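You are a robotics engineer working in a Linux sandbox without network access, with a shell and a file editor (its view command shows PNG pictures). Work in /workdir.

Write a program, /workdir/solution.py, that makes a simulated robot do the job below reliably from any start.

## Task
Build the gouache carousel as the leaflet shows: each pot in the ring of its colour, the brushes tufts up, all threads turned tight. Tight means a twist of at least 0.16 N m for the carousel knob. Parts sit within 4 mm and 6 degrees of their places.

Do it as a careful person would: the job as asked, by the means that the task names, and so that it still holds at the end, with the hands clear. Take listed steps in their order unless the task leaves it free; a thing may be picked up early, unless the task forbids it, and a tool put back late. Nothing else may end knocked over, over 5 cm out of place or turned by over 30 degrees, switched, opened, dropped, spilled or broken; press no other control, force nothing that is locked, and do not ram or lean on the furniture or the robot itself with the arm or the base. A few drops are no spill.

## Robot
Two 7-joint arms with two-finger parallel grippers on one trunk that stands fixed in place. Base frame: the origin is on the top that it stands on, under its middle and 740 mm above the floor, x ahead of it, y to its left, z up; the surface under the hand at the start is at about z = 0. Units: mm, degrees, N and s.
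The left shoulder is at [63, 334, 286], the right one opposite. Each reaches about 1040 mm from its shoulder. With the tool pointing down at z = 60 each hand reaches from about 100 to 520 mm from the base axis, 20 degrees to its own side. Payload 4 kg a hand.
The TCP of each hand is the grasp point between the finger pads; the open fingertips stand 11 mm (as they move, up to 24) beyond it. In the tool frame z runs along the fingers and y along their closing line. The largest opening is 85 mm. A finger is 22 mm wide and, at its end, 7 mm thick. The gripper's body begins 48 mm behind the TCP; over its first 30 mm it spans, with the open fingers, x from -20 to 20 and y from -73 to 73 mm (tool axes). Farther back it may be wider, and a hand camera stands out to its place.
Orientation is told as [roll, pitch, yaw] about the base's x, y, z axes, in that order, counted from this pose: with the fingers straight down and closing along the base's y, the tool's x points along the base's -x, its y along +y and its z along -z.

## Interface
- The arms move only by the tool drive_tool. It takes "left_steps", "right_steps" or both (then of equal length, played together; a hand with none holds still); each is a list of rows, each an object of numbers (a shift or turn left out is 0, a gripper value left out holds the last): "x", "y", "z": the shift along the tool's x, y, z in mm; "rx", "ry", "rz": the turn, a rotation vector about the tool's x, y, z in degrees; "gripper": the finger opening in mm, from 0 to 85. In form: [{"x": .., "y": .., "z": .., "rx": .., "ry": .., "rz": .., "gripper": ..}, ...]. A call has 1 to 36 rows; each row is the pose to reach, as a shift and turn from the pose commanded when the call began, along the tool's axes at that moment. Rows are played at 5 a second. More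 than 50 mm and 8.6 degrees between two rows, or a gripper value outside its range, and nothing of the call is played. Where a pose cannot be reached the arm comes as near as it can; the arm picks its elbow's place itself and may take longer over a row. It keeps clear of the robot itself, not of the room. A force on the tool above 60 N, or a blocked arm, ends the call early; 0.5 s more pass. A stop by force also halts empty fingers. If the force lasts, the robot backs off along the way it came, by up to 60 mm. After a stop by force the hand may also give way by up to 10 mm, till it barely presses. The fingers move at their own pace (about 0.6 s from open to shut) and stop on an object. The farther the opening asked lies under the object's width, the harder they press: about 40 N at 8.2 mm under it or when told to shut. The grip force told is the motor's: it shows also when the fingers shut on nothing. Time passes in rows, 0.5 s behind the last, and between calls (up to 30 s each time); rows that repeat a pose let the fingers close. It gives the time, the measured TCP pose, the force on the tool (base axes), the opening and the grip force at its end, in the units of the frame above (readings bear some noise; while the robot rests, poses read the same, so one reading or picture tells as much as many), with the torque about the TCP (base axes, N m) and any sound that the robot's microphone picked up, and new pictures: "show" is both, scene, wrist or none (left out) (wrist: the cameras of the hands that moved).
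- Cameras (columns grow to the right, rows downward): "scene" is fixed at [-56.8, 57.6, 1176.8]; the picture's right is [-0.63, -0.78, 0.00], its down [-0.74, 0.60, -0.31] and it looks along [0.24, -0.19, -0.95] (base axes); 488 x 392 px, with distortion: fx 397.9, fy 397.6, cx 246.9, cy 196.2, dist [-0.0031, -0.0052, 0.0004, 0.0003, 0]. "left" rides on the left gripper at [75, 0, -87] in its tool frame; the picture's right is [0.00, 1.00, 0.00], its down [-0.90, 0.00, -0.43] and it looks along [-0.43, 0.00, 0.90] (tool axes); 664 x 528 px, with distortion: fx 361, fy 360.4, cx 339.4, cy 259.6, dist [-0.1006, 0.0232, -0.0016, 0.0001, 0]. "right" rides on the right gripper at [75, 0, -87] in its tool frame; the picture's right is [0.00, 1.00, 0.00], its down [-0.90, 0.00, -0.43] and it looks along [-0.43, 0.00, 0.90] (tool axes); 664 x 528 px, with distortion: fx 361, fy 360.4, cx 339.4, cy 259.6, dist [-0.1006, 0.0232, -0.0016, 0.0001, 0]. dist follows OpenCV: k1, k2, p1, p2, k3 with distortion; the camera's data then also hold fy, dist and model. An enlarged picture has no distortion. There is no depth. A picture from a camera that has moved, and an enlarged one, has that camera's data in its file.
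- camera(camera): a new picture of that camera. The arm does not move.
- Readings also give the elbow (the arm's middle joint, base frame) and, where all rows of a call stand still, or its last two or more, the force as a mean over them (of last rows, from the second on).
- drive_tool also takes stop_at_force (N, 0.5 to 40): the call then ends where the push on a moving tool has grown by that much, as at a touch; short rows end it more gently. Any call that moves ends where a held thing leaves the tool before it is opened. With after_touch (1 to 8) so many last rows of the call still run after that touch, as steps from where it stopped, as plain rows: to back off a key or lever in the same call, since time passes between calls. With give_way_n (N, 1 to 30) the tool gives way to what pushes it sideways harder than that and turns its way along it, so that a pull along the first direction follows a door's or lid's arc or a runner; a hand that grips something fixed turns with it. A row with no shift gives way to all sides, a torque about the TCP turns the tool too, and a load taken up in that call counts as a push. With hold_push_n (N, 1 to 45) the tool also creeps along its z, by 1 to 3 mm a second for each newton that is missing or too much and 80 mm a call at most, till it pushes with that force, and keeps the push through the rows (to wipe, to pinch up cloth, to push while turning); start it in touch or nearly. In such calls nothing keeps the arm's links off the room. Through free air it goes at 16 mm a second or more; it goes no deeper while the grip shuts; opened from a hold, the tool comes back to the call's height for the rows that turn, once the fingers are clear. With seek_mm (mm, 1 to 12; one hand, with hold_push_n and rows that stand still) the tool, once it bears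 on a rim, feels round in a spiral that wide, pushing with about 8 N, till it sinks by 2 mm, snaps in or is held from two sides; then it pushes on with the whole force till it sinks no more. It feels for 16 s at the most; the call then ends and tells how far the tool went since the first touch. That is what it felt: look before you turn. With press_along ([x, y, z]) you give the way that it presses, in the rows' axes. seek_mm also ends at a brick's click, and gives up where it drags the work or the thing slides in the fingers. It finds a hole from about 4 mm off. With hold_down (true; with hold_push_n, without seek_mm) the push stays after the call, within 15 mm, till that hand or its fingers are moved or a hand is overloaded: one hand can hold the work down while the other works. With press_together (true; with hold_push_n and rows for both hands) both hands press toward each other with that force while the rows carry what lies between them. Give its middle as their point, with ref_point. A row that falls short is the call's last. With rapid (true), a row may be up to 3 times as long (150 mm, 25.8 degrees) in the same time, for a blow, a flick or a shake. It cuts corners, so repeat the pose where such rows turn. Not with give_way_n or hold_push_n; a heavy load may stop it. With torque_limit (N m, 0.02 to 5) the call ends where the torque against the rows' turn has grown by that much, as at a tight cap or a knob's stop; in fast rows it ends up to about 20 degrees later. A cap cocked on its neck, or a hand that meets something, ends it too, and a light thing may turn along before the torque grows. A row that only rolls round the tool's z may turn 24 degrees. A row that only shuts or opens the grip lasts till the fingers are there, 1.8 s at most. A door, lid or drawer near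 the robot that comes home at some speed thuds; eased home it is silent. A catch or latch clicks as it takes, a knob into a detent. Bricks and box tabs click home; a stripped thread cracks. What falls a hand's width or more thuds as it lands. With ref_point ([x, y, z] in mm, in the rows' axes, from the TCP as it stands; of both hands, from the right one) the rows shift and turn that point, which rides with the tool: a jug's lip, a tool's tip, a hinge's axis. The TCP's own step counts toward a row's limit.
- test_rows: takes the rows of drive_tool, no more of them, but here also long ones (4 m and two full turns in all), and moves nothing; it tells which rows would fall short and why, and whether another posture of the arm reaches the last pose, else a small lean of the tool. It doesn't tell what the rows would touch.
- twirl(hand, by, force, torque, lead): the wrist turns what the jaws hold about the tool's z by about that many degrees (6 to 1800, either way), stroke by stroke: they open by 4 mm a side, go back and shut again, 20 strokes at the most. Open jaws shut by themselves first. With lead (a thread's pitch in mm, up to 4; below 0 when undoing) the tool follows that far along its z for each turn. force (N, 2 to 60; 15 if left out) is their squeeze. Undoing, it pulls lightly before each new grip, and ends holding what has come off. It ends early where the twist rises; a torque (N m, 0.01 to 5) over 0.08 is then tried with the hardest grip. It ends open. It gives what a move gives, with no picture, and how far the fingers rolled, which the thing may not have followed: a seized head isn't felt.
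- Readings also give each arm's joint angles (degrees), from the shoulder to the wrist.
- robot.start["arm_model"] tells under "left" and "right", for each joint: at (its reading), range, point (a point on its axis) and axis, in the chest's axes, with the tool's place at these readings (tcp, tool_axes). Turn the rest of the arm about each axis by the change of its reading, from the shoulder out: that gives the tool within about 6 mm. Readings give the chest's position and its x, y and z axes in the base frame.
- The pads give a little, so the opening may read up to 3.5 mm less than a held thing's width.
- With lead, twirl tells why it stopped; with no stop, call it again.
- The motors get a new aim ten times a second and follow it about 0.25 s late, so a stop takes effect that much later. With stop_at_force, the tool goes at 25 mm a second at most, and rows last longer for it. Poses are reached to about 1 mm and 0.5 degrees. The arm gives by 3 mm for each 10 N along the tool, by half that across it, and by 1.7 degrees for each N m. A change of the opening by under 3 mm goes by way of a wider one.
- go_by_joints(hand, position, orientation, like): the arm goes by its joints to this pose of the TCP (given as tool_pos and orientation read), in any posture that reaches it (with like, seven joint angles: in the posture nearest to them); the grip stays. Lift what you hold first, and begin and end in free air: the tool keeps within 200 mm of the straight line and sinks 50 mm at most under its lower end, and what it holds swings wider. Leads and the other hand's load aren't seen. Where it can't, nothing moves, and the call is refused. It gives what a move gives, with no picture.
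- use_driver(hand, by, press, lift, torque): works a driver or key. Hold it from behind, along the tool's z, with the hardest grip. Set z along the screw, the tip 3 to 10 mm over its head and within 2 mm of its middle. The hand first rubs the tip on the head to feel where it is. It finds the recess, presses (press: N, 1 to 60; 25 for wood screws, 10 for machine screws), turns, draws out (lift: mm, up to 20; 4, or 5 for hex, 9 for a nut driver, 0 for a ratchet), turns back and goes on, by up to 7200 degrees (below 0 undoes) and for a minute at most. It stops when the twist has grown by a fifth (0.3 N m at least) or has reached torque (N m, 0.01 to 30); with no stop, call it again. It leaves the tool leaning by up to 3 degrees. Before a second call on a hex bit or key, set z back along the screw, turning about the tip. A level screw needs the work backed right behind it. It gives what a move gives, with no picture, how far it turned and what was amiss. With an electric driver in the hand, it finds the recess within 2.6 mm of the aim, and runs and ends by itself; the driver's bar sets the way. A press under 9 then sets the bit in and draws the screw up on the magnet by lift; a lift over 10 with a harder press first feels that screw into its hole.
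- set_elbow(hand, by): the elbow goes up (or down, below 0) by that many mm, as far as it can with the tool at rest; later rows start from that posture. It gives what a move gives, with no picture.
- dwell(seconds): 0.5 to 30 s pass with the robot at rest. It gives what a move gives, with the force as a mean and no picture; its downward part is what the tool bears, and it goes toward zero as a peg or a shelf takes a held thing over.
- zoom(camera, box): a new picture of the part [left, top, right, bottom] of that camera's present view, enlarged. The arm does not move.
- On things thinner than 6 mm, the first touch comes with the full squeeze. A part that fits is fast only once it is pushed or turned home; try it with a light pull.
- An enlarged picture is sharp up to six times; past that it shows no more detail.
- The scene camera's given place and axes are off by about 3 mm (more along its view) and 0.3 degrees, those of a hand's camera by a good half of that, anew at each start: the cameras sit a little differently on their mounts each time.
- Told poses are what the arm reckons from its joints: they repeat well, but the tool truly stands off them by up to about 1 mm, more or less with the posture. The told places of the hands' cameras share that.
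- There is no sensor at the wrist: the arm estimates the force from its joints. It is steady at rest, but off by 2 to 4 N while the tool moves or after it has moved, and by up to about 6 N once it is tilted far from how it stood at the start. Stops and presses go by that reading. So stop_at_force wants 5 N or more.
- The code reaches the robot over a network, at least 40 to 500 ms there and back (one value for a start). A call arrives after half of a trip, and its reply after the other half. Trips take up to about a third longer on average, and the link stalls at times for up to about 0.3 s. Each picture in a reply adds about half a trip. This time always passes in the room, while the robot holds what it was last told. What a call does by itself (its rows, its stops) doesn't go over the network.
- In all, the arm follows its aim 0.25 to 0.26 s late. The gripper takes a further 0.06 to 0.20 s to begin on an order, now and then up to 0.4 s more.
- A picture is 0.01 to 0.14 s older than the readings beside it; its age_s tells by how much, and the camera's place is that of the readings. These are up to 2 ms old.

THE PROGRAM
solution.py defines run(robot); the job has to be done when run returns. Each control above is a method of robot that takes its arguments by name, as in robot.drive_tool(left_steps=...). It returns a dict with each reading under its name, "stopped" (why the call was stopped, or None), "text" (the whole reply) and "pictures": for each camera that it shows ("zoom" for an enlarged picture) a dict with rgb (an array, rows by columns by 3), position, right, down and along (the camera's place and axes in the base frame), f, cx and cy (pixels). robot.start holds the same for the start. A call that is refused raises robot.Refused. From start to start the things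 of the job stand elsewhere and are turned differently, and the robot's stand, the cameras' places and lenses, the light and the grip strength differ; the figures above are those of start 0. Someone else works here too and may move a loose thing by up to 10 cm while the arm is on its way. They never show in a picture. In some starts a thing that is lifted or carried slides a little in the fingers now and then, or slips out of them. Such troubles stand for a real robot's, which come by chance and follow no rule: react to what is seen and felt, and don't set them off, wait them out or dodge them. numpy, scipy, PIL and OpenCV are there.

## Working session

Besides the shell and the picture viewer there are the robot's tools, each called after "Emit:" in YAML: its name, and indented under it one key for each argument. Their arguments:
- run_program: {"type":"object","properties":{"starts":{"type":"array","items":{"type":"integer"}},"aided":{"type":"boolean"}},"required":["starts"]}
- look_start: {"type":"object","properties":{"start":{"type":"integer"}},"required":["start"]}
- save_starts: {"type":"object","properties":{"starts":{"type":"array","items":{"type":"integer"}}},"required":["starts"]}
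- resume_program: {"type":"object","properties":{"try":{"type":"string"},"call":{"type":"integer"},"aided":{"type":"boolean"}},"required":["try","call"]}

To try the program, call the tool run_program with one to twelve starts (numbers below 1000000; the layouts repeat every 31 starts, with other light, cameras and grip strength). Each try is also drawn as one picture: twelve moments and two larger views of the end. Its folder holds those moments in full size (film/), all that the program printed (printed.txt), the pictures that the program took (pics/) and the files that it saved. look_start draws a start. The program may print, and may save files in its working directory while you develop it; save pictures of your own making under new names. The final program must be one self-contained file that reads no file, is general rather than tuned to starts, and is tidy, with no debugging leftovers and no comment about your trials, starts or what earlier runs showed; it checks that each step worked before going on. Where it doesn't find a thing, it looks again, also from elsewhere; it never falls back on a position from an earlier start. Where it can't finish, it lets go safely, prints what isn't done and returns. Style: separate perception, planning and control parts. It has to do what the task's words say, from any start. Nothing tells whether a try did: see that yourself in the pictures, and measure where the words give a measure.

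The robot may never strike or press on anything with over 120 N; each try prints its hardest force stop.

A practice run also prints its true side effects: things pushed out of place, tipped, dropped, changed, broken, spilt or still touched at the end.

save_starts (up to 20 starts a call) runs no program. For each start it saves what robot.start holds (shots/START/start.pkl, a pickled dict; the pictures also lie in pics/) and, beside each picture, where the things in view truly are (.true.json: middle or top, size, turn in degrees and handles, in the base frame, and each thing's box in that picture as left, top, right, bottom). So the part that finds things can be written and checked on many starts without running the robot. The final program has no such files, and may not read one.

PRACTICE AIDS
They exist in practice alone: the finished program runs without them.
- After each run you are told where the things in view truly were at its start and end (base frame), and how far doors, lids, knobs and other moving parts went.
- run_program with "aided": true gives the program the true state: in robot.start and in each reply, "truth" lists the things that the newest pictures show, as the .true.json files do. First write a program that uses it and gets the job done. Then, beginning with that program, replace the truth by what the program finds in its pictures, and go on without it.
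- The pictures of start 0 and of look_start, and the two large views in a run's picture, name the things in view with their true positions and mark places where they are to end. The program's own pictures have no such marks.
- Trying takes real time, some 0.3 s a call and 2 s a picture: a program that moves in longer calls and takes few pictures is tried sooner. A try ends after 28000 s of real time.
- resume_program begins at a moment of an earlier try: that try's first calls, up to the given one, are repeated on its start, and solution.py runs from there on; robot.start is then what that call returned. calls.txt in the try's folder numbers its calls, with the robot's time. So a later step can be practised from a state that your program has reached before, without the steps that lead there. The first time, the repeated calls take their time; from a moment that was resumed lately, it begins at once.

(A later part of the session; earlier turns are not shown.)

```bash
cd /workdir && wc -l src/* dev/*.py && cat src/1_model.py
```

```text
   261 src/1_model.py
   537 src/2_perception.py
   470 src/3_planning.py
    63 src/4_control.py
   100 dev/base.py
     4 dev/build.py
    50 dev/bundle.py
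     4 dev/fake.py
    52 dev/geo.py
    18 dev/hand.py
    48 dev/load.py
    13 dev/m.py
    17 dev/sheet.py
    25 dev/stats.py
    24 dev/survey0.py
    11 dev/t1.py
    16 dev/t10.py
     3 dev/t11.py
    16 dev/t12.py
    27 dev/t2.py
    15 dev/t3.py
    16 dev/t4.py
    34 dev/t5.py
    12 dev/t6.py
    13 dev/t7.py
     6 dev/t8.py
    25 dev/t9.py
  1880 total
"""Builds the gouache carousel with two arms.

Parts of this file: model (what the parts and the robot look like), perception
(pictures to poses), planning (grasps, views and paths), control (moving a hand)
and the job itself. Lengths are in mm and angles in degrees unless a name says
otherwise.
"""
import itertools
import math
from collections import namedtuple

import cv2
import numpy as np
from scipy.spatial.transform import Rotation

# =============================================================================
# Model
# =============================================================================

X, Y, UP = np.eye(3)


class Trouble(Exception):
    """A step did not work out; it may be tried again after a new look."""


class Slipped(Trouble):
    """The held thing has left the fingers."""


class NoWay(Trouble):
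    """No free pose or path was found."""


def unit(v):
    v = np.asarray(v, float)
    return v / np.maximum(np.linalg.norm(v, axis=-1, keepdims=True), 1e-9)


def heading(angle):
    a = np.radians(angle)
    return np.stack([np.cos(a), np.sin(a), np.zeros_like(a)], -1)


def azimuth(v):
    return np.degrees(np.arctan2(v[..., 1], v[..., 0]))


def angle_between(a, b):
    return np.degrees(np.arccos(np.clip((unit(a) * unit(b)).sum(-1), -1, 1)))


def turn(axis, angle):
    """Rotation matrices about one axis, for one angle or for an array of them."""
    x, y, z = unit(axis)
    k = np.array([[0, -z, y], [z, 0, -x], [-y, x, 0]])
    a = np.radians(np.asarray(angle, float))[..., None, None]
    return np.eye(3) + np.sin(a) * k + (1 - np.cos(a)) * (k @ k)


def swing(a, b):
    """The least rotation that takes direction a to direction b."""
    axis = np.cross(a, b)
    if np.linalg.norm(axis) < 1e-9:
        axis = np.cross(a, [0.8, 0.6, 0.0])
    return turn(axis, angle_between(a, b))


class Pose:
    """A place and three axes (the columns of R); both may be stacks of poses."""

    def __init__(self, p, R=None):
        self.p = np.array(p, float)
        self.R = np.eye(3) if R is None else np.array(R, float)

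    def __matmul__(self, other):
        return Pose(self.p + (self.R @ other.p[..., None])[..., 0], self.R @ other.R)

    def __getitem__(self, index):
        return Pose(self.p[index], self.R[index])

    def inverse(self):
        back = np.swapaxes(self.R, -1, -2)
        return Pose(-(back @ self.p[..., None])[..., 0], back)

    def apply(self, points):
        points = np.asarray(points, float)
        if points.ndim == 1:
            return self.p + self.R @ points
        return self.p[..., None, :] + points @ np.swapaxes(self.R, -1, -2)

    def shifted(self, by):
        return Pose(self.p + by, self.R)

    def raised(self, by):
        return self.shifted(by * UP)

    @property
    def axis(self):
        return self.R[..., 2]


def tool_axes(yaw, tilt=0.0):
    """Fingers down with the camera towards yaw, then the tips leant to the camera's side."""
    return turn(UP, yaw) @ np.diag([1.0, -1.0, -1.0]) @ turn(Y, tilt)


# The parts. Each has its origin in the middle of its foot and z along its axis.
POT_RADIUS, POT_HEIGHT = 17.0, 40.0
CUP_RADIUS, CUP_HEIGHT = 21.0, 40.0
KNOB_RADIUS, KNOB_HEIGHT = 19.0, 36.0
BEARING_RADIUS, BEARING_HEIGHT = 27.0, 10.0
BASE_RADIUS, BASE_HEIGHT, SPINDLE_SHOULDER, SPINDLE_TOP = 75.0, 12.0, 73.0, 86.0
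WHEEL_RADIUS, WHEEL_FLOOR, HUB_RADIUS, HUB_HEIGHT = 130.0, 6.0, 20.0, 50.0
WHEEL_LEVEL = BASE_HEIGHT + BEARING_HEIGHT
BRUSH_RADIUS, BRUSH_HANDLE, BRUSH_LENGTH = 4.2, 126.0, 179.0
RACK_PLATE, BRUSH_ON_RACK = 4.0, 16.0
LEAFLET_WIDTH, LEAFLET_DEPTH, LEAFLET_HEIGHT = 425.0, 144.0, 268.0
TABLE_LENGTH, TABLE_DEPTH = 1200.0, 810.0

# The wheel's seats in its own frame: middle, outer radius and height of the rim.
RING_COLOURS = ("scarlet", "orange", "gold", "lemon", "white", "black",
                "umber", "green", "turquoise", "cobalt", "violet", "rose")
SEATS = {colour: (106.0 * heading(30.0 * i), 21.5, 19.0) for i, colour in enumerate(RING_COLOURS)}
SEATS.update({f"cup ring {i}": (52.0 * heading(a), 25.5, 16.0) for i, a in enumerate((215.0, 325.0))})
SEATS.update({f"tube {i}": (58.0 * heading(a), 9.0, 42.0) for i, a in enumerate((50.0, 90.0, 130.0))})
CUP_SEATS = [name for name in SEATS if name.startswith("cup")]
TUBES = [name for name in SEATS if name.startswith("tube")]
POT_ORDER = ("scarlet", "orange", "gold", "lemon", "turquoise", "cobalt",
             "violet", "rose", "white", "black", "umber", "green")

# Solids as cylinders along the part's z: (x, y, radius, from, to).
SOLIDS = {
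    "pot": [(0, 0, POT_RADIUS, 0, POT_HEIGHT)],
    "cup": [(0, 0, CUP_RADIUS, 0, CUP_HEIGHT)],
    "knob": [(0, 0, KNOB_RADIUS, 0, KNOB_HEIGHT)],
    "bearing": [(0, 0, BEARING_RADIUS, 0, BEARING_HEIGHT)],
    "base": [(0, 0, BASE_RADIUS, 0, BASE_HEIGHT), (0, 0, 6.0, 0, SPINDLE_TOP)],
    "wheel": [(0, 0, WHEEL_RADIUS, 0, WHEEL_FLOOR), (0, 0, HUB_RADIUS, 0, HUB_HEIGHT)]
    + [(at[0], at[1], radius, 0, rim) for at, radius, rim in SEATS.values()],
    "brush": [(0, 0, BRUSH_RADIUS, 0, BRUSH_LENGTH)],
    "rack": [(x, y, 6.5, 0, 19.0) for x in (26.0, 126.0) for y in range(-45, 46, 6)],
}

# Edges that a picture can show. Circles are (x, y, radius, z, sort); the sort tells from
# where one is seen sharply. Walls are (radius, z, radius, z) and show as two side lines.
CIRCLES = {
    "pot": [(0, 0, 16.8, 39.5, "top"), (0, 0, 17, 29.2, "band"), (0, 0, 16.2, 10.5, "band"), (0, 0, 16.2, 2.4, "band")],
    "cup": [(0, 0, 21, 40, "rim"), (0, 0, 19, 40, "mouth"), (0, 0, 21, 0.5, "foot")],
    "knob": [(0, 0, 18.5, 32, "top"), (0, 0, 18.5, 18, "foot")],
    "bearing": [(0, 0, 27, 10, "rim"), (0, 0, 27, 0, "foot"), (0, 0, 6.4, 8.5, "mouth")],
    "base": [(0, 0, BASE_RADIUS, BASE_HEIGHT, "top"), (0, 0, BASE_RADIUS, 0, "foot")],
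    "wheel": [(0, 0, HUB_RADIUS, HUB_HEIGHT, "rim")]
    + [(at[0], at[1], radius, rim, "top") for at, radius, rim in SEATS.values()]
    + [(at[0], at[1], radius, WHEEL_FLOOR, "band") for at, radius, rim in SEATS.values()]
    + [(*SEATS[name][0][:2], 16.7, 17.5, "mouth") for name in RING_COLOURS]
    + [(*SEATS[name][0][:2], 21.6, 14.2, "mouth") for name in CUP_SEATS],
    "brush": [(0, 0, 2.2, 0, "foot"), (0, 0, 4.2, BRUSH_HANDLE, "band"), (0, 0, 3.3, 152, "band")],
}
WALLS = {
    "pot": [(17, 30, 17, 39), (16.2, 3, 16.2, 24)],
    "cup": [(21, 2, 21, 38)],
    "knob": [(18.5, 19, 18.5, 31)],
    "brush": [(2.5, 0.5, 3.9, 2.5), (4.2, 4, 4.2, 124), (3.3, 153, 4, 159), (4, 161, 2.6, 169), (2.5, 170, 0.6, 178)],
}

# Colours without glare, in a light in which the table looks like WOOD.
WOOD = np.array([160.0, 130.0, 92.0])
PAINTS = {
    "scarlet": (186, 42, 40), "orange": (212, 96, 42), "gold": (184, 136, 44), "lemon": (210, 188, 42),
    "white": (216, 205, 192), "black": (42, 42, 42), "umber": (100, 62, 42), "green": (48, 130, 52),
    "turquoise": (36, 140, 138), "cobalt": (44, 64, 152), "violet": (104, 50, 132), "rose": (210, 104, 132),
    "knob": (152, 42, 38), "cup": (40, 56, 62), "bearing": (190, 175, 144), "base": (44, 44, 46),
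    "brush": (36, 84, 66),
}


class Thing:
    """One part: its pose (None while it is unknown or in a hand) and, once built in, its seat."""

    def __init__(self, kind, name=None, paint=None, pose=None):
        self.kind, self.name, self.paint = kind, name or kind, paint or kind
        self.pose = pose
        self.seat = None
        self.last_seen = None

    def at(self, pose):
        """A stand-in for this part at another pose."""
        return Thing(self.kind, self.name, self.paint, pose)

    def lose(self):
        self.last_seen, self.pose, self.seat = self.middle, None, None

    @property
    def radius(self):
        return SOLIDS[self.kind][0][2]

    @property
    def height(self):
        return max(solid[4] for solid in SOLIDS[self.kind])

    @property
    def middle(self):
        return self.pose.apply([0, 0, self.height / 2])

    @property
    def upright(self):
        return self.pose.axis[2] > 0.94

    def balls(self):
        """Balls (x, y, z, radius) in the part's frame that together stand for its skin."""
        out = []
        for x, y, radius, low, high in SOLIDS[self.kind]:
            size = min(radius, (high - low) / 2, 8.0)
            count = max(1, min(24, int((radius - size) * 2 * math.pi / 12)))
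            for z in np.linspace(low + size, high - size, max(1, int((high - low) / 12))):
                for offset in (radius - size) * heading(np.arange(count) * 360.0 / count):
                    out.append((x + offset[0], y + offset[1], z, size))
        return np.array(out)


# The hand, in the tool's frame.
CAMERA_SLANT = 25.5
CAMERA_MOUNT = Pose([75.0, 0.0, -87.0], turn(Y, -CAMERA_SLANT) @ turn(UP, 90))
FULL_OPENING, FINGER_WIDTH = 85.0, 22.0


def placed(balls, pose):
    """Balls (x, y, z, radius) taken from a pose's own frame to the outer one."""
    return np.column_stack([pose.apply(balls[:, :3]), balls[:, 3]])


def finger_reach(opening):
    """How far the fingertips stand beyond the TCP at this opening."""
    return math.sqrt(57.15 ** 2 - (opening / 2 - 5.2) ** 2) - 32.3


def hand_balls(opening):
    """Balls (x, y, z, radius) that together stand for the hand at this opening."""
    tip, half = finger_reach(opening), opening / 2
    out = []
    for side in (-1, 1):
        out += [(x, side * (half + 3.5), tip - z, 3.5)
                for x in (-7.5, 0, 7.5) for z in (3.5, 10, 17, 25, 34)]
        out += [(x, side * (half + y), tip - 1.5, 1.5) for x in (-9.5, 9.5) for y in (1.5, 5.5)]
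        out += [(x, side * (half + 10), tip - z, 4.2) for x in (-4, 4) for z in (10, 17, 25, 34)]
        knuckle = np.array([half + 27, tip - 51])
        crank = np.array([56.5 + opening * 0.085, -62 - opening * 0.26])
        for x in (-7, 7):
            out += [(x, side * (half + y), tip - 47, 8) for y in (9, 19)]
            out += [(x, side * y, z, 8) for y, z in np.linspace(knuckle, crank, 5)]
        for y, z in np.linspace([half + 9, tip - 53], [13, -72], 3):
            out += [(x, side * y, z, 7.5) for x in (-12, 12)]
        out += [(0, side * 8, -67, 20), (0, side * 24, -82, 20)]
        out += [(x, side * 14, -53, 6) for x in (-14, 14)]
        out += [(-42, side * 7, z, 15) for z in (-94, -108)]
        out += [(82, side * 4, -98, 20), (60, side * 28, -150, 21)]
    out += [(50, 0, -114, 10), (60, 0, -150, 21)]
    out += [(x, y, -108, 12) for x, y, _ in 27 * heading(np.arange(8) * 45.0)]
    out += [(0, 0, -z, 40) for z in range(135, 290, 30)]
    return np.array(out, float)
```

```bash
cd /workdir && cat src/2_perception.py
```

```text
# =============================================================================
# Perception
# =============================================================================


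class View:
    """One picture with its camera, and the pixels that the robot itself covers."""

    def __init__(self, picture, tool, mount, blockers):
        self.tool, self.pose = tool, tool @ mount
        self.focal = np.array([picture["f"], picture.get("fy", picture["f"])])
        self.centre = np.array([picture["cx"], picture["cy"]])
        self.dist = np.array(picture.get("dist", np.zeros(5)), float)
        self.rgb = cv2.GaussianBlur(np.asarray(picture["rgb"], np.float32), (0, 0), 0.7)
        self.tone = np.log(self.rgb + 0.25 * np.median(self.rgb) + 4)
        self.root = np.sqrt(self.rgb / np.median(self.rgb + 1))
        self.size = np.array(self.rgb.shape[1::-1])
        grid = np.stack(np.meshgrid(*(np.arange(1.5, n, 4) for n in self.size)), -1)
        self.coarse_rays = self.rays(grid)
        self.clear = np.ones(grid.shape[:2], bool)
        self.cover(blockers)
        self.find_table(self.sample(self.rgb, grid))

    def find_table(self, colours):
        """Picks out the wood of the table, which tells the colour of the light."""
        down = -self.coarse_rays[..., 2:]
        places = self.pose.p + self.coarse_rays * self.pose.p[2] / np.maximum(down, 1e-3)
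        red, green, blue = np.moveaxis(np.log(colours + 2), -1, 0)
        warmth = red - blue
        wooden = (self.clear & (np.abs(places[..., 0] - 320) < 360) & (np.abs(places[..., 1]) < 700)
                  & (np.abs(warmth - 0.6) < 0.4) & (np.abs(red - green - 0.38 * warmth) < 0.09) & (colours[..., 0] < 250))
        if wooden.sum() < 50:
            wooden = np.ones_like(wooden)
        wooden &= warmth > np.percentile(warmth[wooden], 60) - 0.2
        self.wood_places, self.wood_colours = places[wooden], colours[wooden]

    def light(self, point=None):
        """By how much each channel is brighter than in the model's light, near a point or overall."""
        colours = self.wood_colours
        if point is not None:
            distance = np.linalg.norm(self.wood_places[:, :2] - point[:2], axis=1)
            colours = colours[distance < max(75, np.percentile(distance, 3))]
        return np.median(colours, 0) / WOOD

    def cover(self, balls):
        """Marks the pixels in which these balls (x, y, z, radius) lie as hidden."""
        to = balls[:, :3] - self.pose.p
        tangent2 = (to ** 2).sum(1) - balls[:, 3] ** 2
        ahead = (to @ self.pose.axis > 0) & (tangent2 > 400)
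        cones = (to[ahead] / np.sqrt(tangent2[ahead, None])).astype(np.float32)
        self.clear &= (self.coarse_rays.astype(np.float32) @ cones.T).max(-1, initial=0) < 1

    def rays(self, pixels):
        lens = np.array([[self.focal[0], 0, self.centre[0]], [0, self.focal[1], self.centre[1]], [0, 0, 1]])
        flat = cv2.undistortPoints(np.reshape(pixels, (-1, 1, 2)).astype(float), lens, self.dist)
        flat = flat.reshape(np.shape(pixels))
        return unit(np.concatenate([flat, np.ones_like(flat[..., :1])], -1)) @ self.pose.R.T

    def project(self, points):
        """Pixels of the points; those behind or far beside the camera land outside the picture."""
        local = (points - self.pose.p) @ self.pose.R
        x, y = (local[..., i] / np.maximum(local[..., 2], 1.0) for i in (0, 1))
        r2 = np.minimum(x * x + y * y, 3.0)
        k1, k2, p1, p2, k3 = self.dist
        gain = 1 + r2 * (k1 + r2 * (k2 + r2 * k3))
        bent = np.stack([x * gain + 2 * p1 * x * y + p2 * (r2 + 2 * x * x),
                         y * gain + 2 * p2 * x * y + p1 * (r2 + 2 * y * y)], -1)
        return np.where(((local[..., 2] > 1) & (r2 < 3))[..., None], bent * self.focal + self.centre, -999.0)

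    def shows(self, pixels):
        inside = ((pixels > 1) & (pixels < self.size - 2)).all(-1)
        column, row = (np.clip(pixels[..., i], 0, self.size[i] - 1).astype(int) // 4 for i in (0, 1))
        return inside & self.clear[row, column]

    def sample(self, image, pixels):
        maps = np.reshape(pixels, (-1, pixels.shape[-2], 2)).astype(np.float32)
        return cv2.remap(image, maps, None, cv2.INTER_LINEAR, borderMode=cv2.BORDER_REPLICATE).reshape(
            pixels.shape[:-1] + image.shape[2:])

    def colours(self, points):
        """The colours at those of the points that the picture shows."""
        pixels = self.project(np.reshape(points, (-1, 3)))
        return self.sample(self.rgb, pixels)[self.shows(pixels)]


class Sheet:
    """A level grid over the table, on which pictures are laid out as seen from straight above."""

    def __init__(self, low, high, step):
        self.step = step
        self.xs, self.ys = (np.arange(a, b, step) for a, b in zip(low, high))
        self.points = np.stack([*np.meshgrid(self.xs, self.ys, indexing="ij"),
                                np.zeros((len(self.xs), len(self.ys)))], -1).astype(np.float32)

    def lay(self, view, image, level):
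        """The image on the plane at that level, and where the picture shows the plane."""
        pixels = view.project(self.points + level * UP)
        return view.sample(image, pixels), view.shows(pixels)

    def peaks(self, score, least, apart):
        """Places (x, y, 0) and values of the score's local maxima, best first."""
        width = 2 * int(apart / self.step) + 1
        top = (score >= cv2.dilate(score, np.ones((width, width), np.uint8))) & (score > least)
        order = np.argsort(-score[top])
        return self.points[top][order].astype(float), score[top][order]


def steepness(view, points):
    """How much a view counts at these points: less from afar and at a slant."""
    to = view.pose.p - points
    distance = np.linalg.norm(to, axis=-1)
    return (np.maximum(to[..., 2], 0) / distance) ** 4 * 300 / np.maximum(distance, 200)


def roundness(views, sheet, level, radius):
    """For each cell, the share of a circle round it that runs along edges in the pictures."""
    reach = int(radius / sheet.step) + 4
    offset = np.arange(-reach, reach + 1)[:, None] + 1j * np.arange(-reach, reach + 1)
    ring = np.exp(-0.5 * ((np.abs(offset) - radius / sheet.step) / 0.7) ** 2)
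    ring /= ring.sum()
    phase = np.exp(2j * np.angle(offset))
    total, weight = 0.0, 0.02
    for view in views:
        tone, shown = sheet.lay(view, view.tone, level)
        shown = cv2.erode(shown.astype(np.float32), np.ones((3, 3)))
        gx, gy = (cv2.Sobel(tone, cv2.CV_32F, *order) / 8 for order in ((0, 1), (1, 0)))
        xx, yy, xy = ((a * b).sum(-1) for a, b in ((gx, gx), (gy, gy), (gx, gy)))
        gain = shown / (xx + yy + 0.04 ** 2)
        along = sum(cv2.filter2D(field * gain, -1, ring * part, borderType=cv2.BORDER_CONSTANT)
                    for field, part in ((xx - yy, phase.real), (2 * xy, phase.imag)))
        share = cv2.filter2D(shown, -1, ring, borderType=cv2.BORDER_CONSTANT)
        counts = steepness(view, sheet.points + level * UP) * np.clip(2.5 * share - 1.5, 0, 1)
        total = total + counts * along / np.maximum(share, 0.5)
        weight = weight + counts
    return (total / weight).astype(np.float32)


def outline(kind, eye):
    """Points on the edges of a part that the eye (in the part's frame) can see, and their tangents."""
    points, tangents = [], []
    for x, y, radius, z, sort in CIRCLES[kind]:
        count = int(np.clip(2.4 * radius, 16, 150))
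        out = heading(np.arange(count) * 360.0 / count)
        on = np.array([x, y, z]) + radius * out
        facing, above = (out * unit(eye - on)).sum(1), eye[2] > z
        seen = {"rim": (facing < 0.5) == above if above else facing > 0.05,
                "top": facing < 0.03 if above else facing > 0.05,
                "foot": facing > (0.2 if kind != "knob" or z else 0.5) if above else facing < 0,
                "band": facing > 0.2, "mouth": (facing > -0.03) & above}[sort]
        points.append(on[seen])
        tangents.append(np.cross(UP, out[seen]))
    aside = math.hypot(eye[0], eye[1])
    for r0, z0, r1, z1 in WALLS.get(kind, ()):
        if aside > max(1.5 * r0, 0.3 * abs(eye[2] - z0)):
            for out in heading(azimuth(eye) + np.array([-1, 1]) * math.degrees(math.acos(r0 / aside))):
                a, b = r0 * out + z0 * UP, r1 * out + z1 * UP
                points.append(np.linspace(a, b, 2 + int((z1 - z0) / 2.5)))
                tangents.append(np.broadcast_to(unit(b - a), points[-1].shape))
    return np.vstack(points), np.vstack(tangents)


def screened(points, eye, things):
    """Which of the points a part hides from the eye. A solid hides nothing that lies in it."""
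    out = np.zeros(len(points), bool)
    for thing in things:
        back = thing.pose.inverse()
        x, y, radius, low, high = np.array(SOLIDS[thing.kind], float).T
        local = back.apply(points)
        ray = back.apply(eye) - local
        dx, dy, z = local[:, :1] - x, local[:, 1:2] - y, local[:, 2:]
        climb = np.where(np.abs(ray[:, 2:]) < 1e-6, 1e-6, ray[:, 2:])
        enter, leave = np.sort([(low - z) / climb, (high - z) / climb], 0).clip(0, 1)
        nearest = -(dx * ray[:, :1] + dy * ray[:, 1:2]) / np.maximum((ray[:, :2] ** 2).sum(1), 1e-6)[:, None]
        share = np.clip(nearest, enter, leave)
        crosses = (leave > enter) & (np.hypot(dx + share * ray[:, :1], dy + share * ray[:, 1:2]) < radius + 1)
        inside = (np.hypot(dx, dy) < radius + 1.5) & (z > low - 1.5) & (z < high + 1.5)
        out |= (crosses & ~inside).any(1)
    return out


def match_edges(view, thing, others, reach):
    """Looks for the picture's edges up to reach mm from the thing's outline.

    Gives the outline's points, how each moves across its edge in the picture (pixels for
    each mm), how far off the edge lies (pixels) and how clear it is (0 to 1)."""
    eye = view.pose.p
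    points, tangents = outline(thing.kind, thing.pose.inverse().apply(eye))
    points, tangents = thing.pose.apply(points), tangents @ thing.pose.R.T
    pixels = view.project(points)
    normals = unit(view.project(points + 0.1 * tangents) - pixels)[:, ::-1] * [1, -1]
    scale = view.focal[0] / np.linalg.norm(thing.middle - eye)
    window = max(reach * scale, 1.5)
    steps = np.arange(-math.ceil(2 * window) - 2, math.ceil(2 * window) + 3) / 2
    lines = pixels[:, None] + steps[:, None] * normals[:, None]
    keep = view.shows(lines[:, [0, len(steps) // 2, -1]]).all(1) & ~screened(points, eye, [thing, *others])
    points, pixels, normals, lines = points[keep], pixels[keep], normals[keep], lines[keep]
    if not len(points):
        return points, points, np.zeros(0), np.zeros(0)
    profile = view.sample(view.root, lines)
    slope = np.linalg.norm(profile[:, 2:] - profile[:, :-2], axis=2)
    peak = (slope[:, 1:-1] >= slope[:, 2:]) & (slope[:, 1:-1] >= slope[:, :-2])
    merit = peak * slope[:, 1:-1] ** 2 / (slope[:, 1:-1] ** 2 + 0.03 ** 2)
    best = (merit * np.exp(-0.5 * (steps[2:-2] / window) ** 2)).argmax(1)
    rows = np.arange(len(points))
    before, at, after = (slope[rows, best + i] for i in range(3))
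    offsets = steps[2:-2][best] + 0.25 * (after - before) / np.maximum(2 * at - before - after, 1e-6)
    rates = np.stack([((view.project(points + 0.1 * e) - pixels) * normals).sum(1) / 0.1 for e in np.eye(3)], 1)
    return points, rates, offsets, merit[rows, best]


def fit(views, thing, spread, axes=np.eye(3), others=(), reaches=(4, 2.5, 1.2, 0.8), mount_spread=None):
    """Moves the thing's pose onto the edges in the views; gives the share of its outline that is borne out.

    The spread tells how far it may be off: shifts along the axes, then turns about them.
    With mount_spread the camera's own place on the hand is corrected too."""
    spread = np.r_[spread, np.zeros(6) if mount_spread is None else mount_spread] * np.tile(np.repeat([1, np.pi / 180], 3), 2)
    moved, support = np.zeros(12), 0.0
    for reach in reaches:
        rows, offsets, clarity, slack = [], [], [], []
        pivot = thing.middle
        for view in views:
            points, rates, offset, clear = match_edges(view, thing, others, reach)
            camera = view.pose
            rows.append(np.hstack([rates @ axes, np.cross(points - pivot, rates) @ axes,
                                   -rates @ camera.R, -np.cross(points - camera.p, rates) @ camera.R]) * spread)
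            offsets.append(offset)
            clarity.append(clear)
            slack.append(np.maximum(0.5, 0.3 * reach * np.linalg.norm(rates, axis=1)))
        rows, offsets, clarity, slack = (np.concatenate(a) for a in (rows, offsets, clarity, slack))
        if len(rows) < 12:
            return 0.0
        step = np.zeros(12)
        for ease in (3, 2, 1, 1, 1):
            weights = clarity / (1 + ((offsets - rows @ step) / (ease * slack)) ** 2) ** 2 / (2 * slack) ** 2
            step = np.linalg.solve((rows.T * weights) @ rows + np.eye(12), (rows.T * weights) @ offsets - moved)
        moved += step
        support = np.mean(clarity * (np.abs(offsets - rows @ step) < 2 * slack))
        shift, twist, camera_shift, camera_twist = (step * spread).reshape(4, 3)
        R = Rotation.from_rotvec(axes @ twist).as_matrix()
        thing.pose = Pose(pivot + axes @ shift + R @ (thing.pose.p - pivot), R @ thing.pose.R)
        for view in views:
            view.pose = view.pose @ Pose(camera_shift, Rotation.from_rotvec(camera_twist).as_matrix())
    return support


def disc(inner, outer, count=40):
    """Points spread evenly over a level ring or disc round the origin."""
    share = (np.arange(count) + 0.5) / count
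    return np.sqrt(inner ** 2 + (outer ** 2 - inner ** 2) * share)[:, None] * heading(np.arange(count) * 137.508)


def paint_misfit(colours, name, shade=0.11):
    """How badly each colour fits a paint, allowing for glare and for so much more or less light."""
    glare = np.array([0, 0.004, 0.01, 0.02, 0.035, 0.055, 0.08, 0.12, 0.18, 0.28])
    expected = np.log(np.power(PAINTS[name], 2.2) + glare[:, None] * np.power(PAINTS["white"], 2.2)) / 2.2
    off = np.log(np.asarray(colours) + 1)[..., None, :] - expected
    weights = np.exp(2 * expected) / (np.exp(2 * expected) + 70.0 ** 2)
    brighter = (off * weights).sum(-1) / weights.sum(-1)
    tint = ((off - brighter[..., None]) ** 2 * weights).sum(-1)
    return (tint / 0.045 ** 2 + 3 * np.log1p((brighter / shade) ** 2 / 3) + 20 * glare).min(-1)


def colour_misfits(views, points, names, shade=0.11):
    """How badly the colour at these points fits each of the paints, over all views that show them."""
    total, weight = np.full(len(names), 1e-2), 1e-4
    for view in views:
        colours = view.colours(points)
        if len(colours) > 0.7 * len(points):
            middle = points.mean(0)
            colour, counts = np.median(colours, 0) / view.light(middle), steepness(view, middle)
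            total += counts * np.minimum([paint_misfit(colour, name, shade) for name in names], 40)
            weight += counts
    return total / weight


def find_furniture(views):
    """The far wall's x, the left wall's y and the leaflet's (front, right, left), from where the wood ends."""
    sheet = Sheet((0, -800), (900, 1000), 5.0)
    wood, weight = 0.0, 1e-6
    for view in views:
        colours, shown = sheet.lay(view, view.rgb, 0.0)
        colours = colours / view.light() / WOOD + 0.02
        counts = shown * steepness(view, sheet.points)
        wood = wood + counts * np.clip(1.25 + np.log(colours[..., 0] / colours[..., 2]) / 0.25, 0, 1)
        weight = weight + counts
    wood, seen = wood / weight, weight > 0.003

    def drop(axis):
        """How much more wood lies just before each cell than just beyond it."""
        before, beyond = (sum(np.roll(wood, sign * k, axis) for k in range(1, 6)) / 5 for sign in (1, -1))
        return (before - beyond) * np.roll(seen, 5, axis) * np.roll(seen, -5, axis)

    ahead, span = drop(0), int(LEAFLET_WIDTH / sheet.step)
    edge = cv2.blur(ahead, (span, 1), borderType=cv2.BORDER_CONSTANT) * (sheet.xs > 300)[:, None]
    if edge.max() < 0.35:
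        raise Trouble("the leaflet was not seen")
    nearest = np.argmax(edge.max(1) > 0.6 * edge.max())
    i, j = np.unravel_index(edge[:nearest + 8].argmax(), edge.shape)
    front, right, left = sheet.xs[i], sheet.ys[j] - LEAFLET_WIDTH / 2, sheet.ys[j] + LEAFLET_WIDTH / 2
    far = np.where(sheet.xs > front + LEAFLET_DEPTH, ahead[:, sheet.ys > left].sum(1), 0)
    side = np.where(sheet.ys > left + 2 * WHEEL_RADIUS, drop(1)[sheet.xs > 150].sum(0), 0)
    return sheet.xs[far.argmax()], sheet.ys[side.argmax()], (front, right - 15, left + 15)


def wheel_turn(views, centre):
    """How a level wheel with its foot at centre is turned, by the colours of its rings."""
    angles = np.arange(0, 360, 2.0)
    band = disc(18, 20.5, 24) + 19 * UP
    misfit = np.zeros((len(RING_COLOURS), len(angles)))
    for view in views:
        pixels = view.project(centre + 106 * heading(angles)[:, None] + band)
        colours, shown = view.sample(view.rgb, pixels) / view.light(centre), view.shows(pixels)
        for i, name in enumerate(RING_COLOURS):
            merit = np.exp(-paint_misfit(colours, name, 0.25) / 10)
            misfit[i] -= steepness(view, centre) * np.roll((shown * merit).mean(1), -15 * i)
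    return angles[misfit.sum(0).argmin()]


def brush_guesses(views, sheet, level):
    """Poses of brushes that lie level at this height, best first: a green handle, then a brown tuft."""
    green, brown, weight = 0.0, 0.0, 0.01
    for view in views:
        colours, shown = sheet.lay(view, view.rgb, level)
        r, g, b = np.moveaxis(np.log(colours / view.light() + 3), -1, 0)
        counts = shown * steepness(view, sheet.points)
        green = green + counts * np.clip((g - r - 0.05) / 0.25, 0, 1) * np.clip((g - b + 0.05) / 0.1, 0, 1)
        brown = brown + counts * np.clip((r - g - 0.28) / 0.2, 0, 1)
        weight = weight + counts
    green, brown = (np.float32(a / weight) for a in (green, brown))
    cells = np.argwhere(green > 0.35)[:8000]
    if not len(cells):
        return []

    def mean(image, angle, stations, sides=(0,)):
        offsets = [(s - BRUSH_HANDLE / 2) * heading(angle) + t * heading(angle + 90) for s in stations for t in sides]
        spots = (cells[:, None] + np.array(offsets)[:, :2] / sheet.step)[..., ::-1]
        return cv2.remap(image, np.float32(spots), None, cv2.INTER_LINEAR).mean(1)

    angles, handle = np.arange(0, 360, 2.0), np.linspace(2, BRUSH_HANDLE - 2, 20)
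    scores = np.array([mean(green, a, handle, (-1.5, 1.5)) - mean(green, a, handle[::2], (-10, 10))
                       - 0.3 * mean(green, a, (-10, -4, 130, 136)) + 0.25 * mean(brown, a, (155, 160, 165, 170))
                       for a in angles])
    guesses = []
    for i in np.argsort(-scores.max(0)):
        centre, axis = sheet.points[tuple(cells[i])] + level * UP, heading(angles[scores[:, i].argmax()])
        if scores[:, i].max() > 0.45 and all(np.linalg.norm(np.cross(centre - g.p, g.axis)) > 12 for g in guesses):
            guesses.append(Pose(centre - BRUSH_HANDLE / 2 * axis, swing(UP, axis)))
    return guesses


def over_rack(views, pose):
    """Whether the white plate of the rack, rather than wood, lies under a brush."""
    for side in (-1, 1):
        strip = [pose.p * [1, 1, 0] + s * pose.axis + side * t * np.cross(UP, pose.axis) + RACK_PLATE * UP
                 for s in range(45, 110, 8) for t in (12, 16)]
        colours = np.vstack([view.colours(np.array(strip)) / view.light() / WOOD for view in views])
        if len(colours) > 10 and np.median(colours[:, 2] / (colours[:, 0] + 0.01)) > 1.28:
            return True
    return False


def fit_on_table(views, thing, others=()):
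    """Fits a thing that rests on a level surface: it can only have slid or turned about the vertical."""
    turns = thing.kind == "wheel" or not thing.upright
    return fit(views, thing, [5, 5, 0, 0, 0, 4 * turns], others=others)


class World:
    """What is known of the parts, kept up to date from pictures."""

    # For each kind that stands: the height and radius of its top edge, and where its colour shows.
    TOPS = {"pot": (40.0, 17.0, disc(0, 11)), "cup": (40.0, 20.5, disc(0, 14)),
            "knob": (32.0, 18.3, disc(0, 10) + 4 * UP), "bearing": (10.0, 27.0, disc(11, 22)),
            "base": (12.0, BASE_RADIUS, disc(30, 65))}

    def __init__(self):
        self.base, self.wheel, self.knob = Thing("base"), Thing("wheel"), Thing("knob")
        self.bearing, self.rack = Thing("bearing", "bearing ring"), Thing("rack")
        self.cups = [Thing("cup", "rinsing cup") for _ in CUP_SEATS]
        self.pots = [Thing("pot", f"{colour} pot", colour) for colour in POT_ORDER]
        self.brushes = [Thing("brush") for _ in TUBES]
        self.parts = [self.base, self.bearing, self.wheel, self.knob, *self.cups, *self.pots, *self.brushes]
        self.things = self.parts + [self.rack]
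        self.table = np.array([[-80.0, -800.0], [760.0, 850.0]])

    def known(self, but=None):
        return [thing for thing in self.things if thing.pose is not None and thing is not but]

    def on_table(self, place, margin=0.0):
        return (place[..., :2] > self.table[0] + margin).all(-1) & (place[..., :2] < self.table[1] - margin).all(-1)

    def seat_pose(self, seat):
        """Where the foot of a part is when it sits in this seat."""
        if seat in SEATS:
            return Pose(self.wheel.pose.apply(SEATS[seat][0] + WHEEL_FLOOR * UP))
        level = {"under the wheel": BASE_HEIGHT, "on the bearing": WHEEL_LEVEL, "on the thread": SPINDLE_SHOULDER}
        return Pose(self.base.pose.p + level[seat] * UP)

    def reseat(self):
        """Lets the parts that sit in the wheel follow it."""
        for thing in self.parts:
            if thing.seat in SEATS:
                thing.pose = self.seat_pose(thing.seat)

    def shows(self, views, thing):
        """Whether one of the views has a good sight of the place where the thing should be."""
        if thing.kind == "brush":
            points = thing.pose.apply(np.linspace(0, BRUSH_HANDLE, 20)[:, None] * UP)
        elif thing.upright:
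            points = thing.pose.apply(disc(thing.radius, thing.radius) + SOLIDS[thing.kind][0][4] * UP)
        else:
            points = thing.middle + disc(0, thing.radius + 5)
        others = self.known(but=thing)
        return any(steepness(view, thing.middle) > 0.15
                   and np.mean(view.shows(view.project(points)) & ~screened(points, view.pose.p, others)) > 0.9
                   for view in views)

    def update(self, views, centre=None, span=300.0, held=()):
        """Finds the loose parts in the views; one that should show and does not is lost."""
        low, high = self.table if centre is None else np.clip([centre[:2] - span, centre[:2] + span], *self.table)
        sheet = Sheet(low - 30, high + 30, 2.0)
        loose = [thing for thing in self.parts if thing.seat is None and thing not in held]
        if self.wheel.seat is not None or self.bearing.seat is not None:
            loose.remove(self.base)
        expected = [thing for thing in loose if thing.pose is not None and self.shows(views, thing)
                    and (thing.middle[:2] > low).all() and (thing.middle[:2] < high).all()]
        found = self.find_wheel(views, sheet) if self.wheel in loose else []
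        for kinds in (["base"], ["pot", "cup", "knob", "bearing"]):
            found += self.find_standing(views, sheet, [thing for thing in loose if thing.kind in kinds])
        found += self.find_brushes(views, sheet, [thing for thing in loose if thing.kind == "brush"])
        for thing in expected:
            if thing not in found:
                thing.lose()
        return found

    def find_wheel(self, views, sheet):
        wheel = self.wheel
        for place in sheet.peaks(roundness(views, sheet, WHEEL_FLOOR, WHEEL_RADIUS), 0.3, 60)[0][:3]:
            guess = wheel.at(Pose(place, turn(UP, wheel_turn(views, place))))
            if fit_on_table(views, guess) > 0.4:
                wheel.pose = guess.pose
                return [wheel]
        if wheel.pose is not None and self.still_there(views, wheel):
            return [wheel]
        return []

    def still_there(self, views, thing):
        guess = thing.at(thing.pose)
        if fit_on_table(views, guess, self.known(but=thing)) < 0.45:
            return False
        thing.pose = guess.pose
        return True

    def find_standing(self, views, sheet, sought):
        """Matches round top edges and their colours with the parts sought, surest match first."""
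        matches = []
        large = [thing for thing in (self.wheel, self.base) if thing.pose is not None and thing not in sought]
        for kind in sorted({thing.kind for thing in sought}):
            things = [thing for thing in sought if thing.kind == kind]
            level, radius, patch = self.TOPS[kind]
            for place, score in zip(*sheet.peaks(roundness(views, sheet, level, radius), 0.42, 20)):
                if not self.on_table(place) or any(
                        np.hypot(*(place - thing.pose.p)[:2]) < thing.radius + 5 for thing in large):
                    continue
                misfits = colour_misfits(views, place + level * UP + patch, [thing.paint for thing in things],
                                         0.3 if kind in ("cup", "base") else 0.11)
                for thing, misfit in zip(things, misfits):
                    cost = misfit + 30 * max(0.8 - score, 0)
                    if thing.pose is not None:
                        moved = np.linalg.norm(place - thing.pose.p)
                        cost += -6 if moved < 8 else 3 if moved < 150 else 100
                    matches.append((cost, thing, place))
        found = []
        for cost, thing, place in sorted(matches, key=lambda match: match[0]):
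            if cost > 17 or thing in found or any(
                    np.linalg.norm(place - other.pose.p) < 0.8 * (thing.radius + other.radius) for other in found):
                continue
            guess = thing.at(Pose(place))
            stayed = thing.pose is not None and np.linalg.norm(place - thing.pose.p) < 8
            if fit_on_table(views, guess, found) < (0.2 if stayed else 0.3):
                continue
            if not stayed or self.shows(views, thing):
                thing.pose = guess.pose
            found.append(thing)
        return found

    def find_brushes(self, views, sheet, sought):
        found = [brush for brush in sought
                 if brush.pose is not None and self.shows(views, brush) and self.still_there(views, brush)]
        missing = [brush for brush in sought if brush not in found and (brush.pose is None or self.shows(views, brush))]
        if not missing:
            return found
        taken = [brush for brush in sought if brush not in missing]
        for level in (BRUSH_ON_RACK, BRUSH_RADIUS):
            for pose in brush_guesses(views, sheet, level)[:6] if missing else ():
                guess = Thing("brush", pose=pose)
                if (missing and over_rack(views, pose) == (level == BRUSH_ON_RACK) and fit_on_table(views, guess) > 0.3
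                        and all(np.linalg.norm(guess.middle - brush.middle) > 25 for brush in taken)):
                    brush = missing.pop()
                    brush.pose = guess.pose
                    taken.append(brush)
                    found.append(brush)
        racked = [brush for brush in taken if brush.pose.p[2] > BRUSH_ON_RACK - 2]
        if racked and (self.rack.pose is None or len(racked) == len(self.brushes)):
            self.rack.pose = Pose(np.mean([brush.pose.p for brush in racked], 0) * [1, 1, 0],
                                  turn(UP, azimuth(sum(brush.pose.axis for brush in racked))))
        return found

    def track_wheel(self, view, carried=()):
        """Follows the wheel on its spindle, where it is free to turn."""
        wheel = self.wheel
        others = [thing for thing in self.known(but=wheel) if thing.middle[2] > WHEEL_LEVEL] + list(carried)
        angle = wheel_turn([view], wheel.pose.p)
        guesses = [wheel.at(wheel.pose)]
        if angle_between(heading(angle), wheel.pose.R[:, 0]) > 1.5:
            guesses.append(wheel.at(Pose(wheel.pose.p, turn(UP, angle))))
        supports = [fit([view], guess, [2, 2, 0, 0, 0, 3], others=others) for guess in guesses]
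        turned = len(guesses) > 1 and supports[1] > supports[0] - 0.1
        if supports[turned] < 0.4:
            raise Trouble("the wheel was not seen clearly")
        wheel.pose = guesses[turned].pose
        self.reseat()


def fit_in_hand(view, thing, hold):
    """The held thing's pose in the hand, which may have slid or swung between the pads, and its support."""
    down = view.tool.R.T @ -UP
    best = (0.0, hold)
    for slide in (0, 4, 8, 13, 18):
        guess = thing.at(view.tool @ hold.shifted(slide * down))
        spread = [3, 1, 4, 1, 4, 2] if thing.kind == "wheel" else [3, 0.5, 4, 0.3, 4, 0.3]
        support = fit([view], guess, spread, view.tool.R, reaches=(4, 2.5, 1.5, 0.8, 0.5, 0.4))
        if support > best[0] + 0.05:
            best = (support, view.tool.inverse() @ guess.pose)
        if support > 0.7:
            break
    return best[::-1]
```

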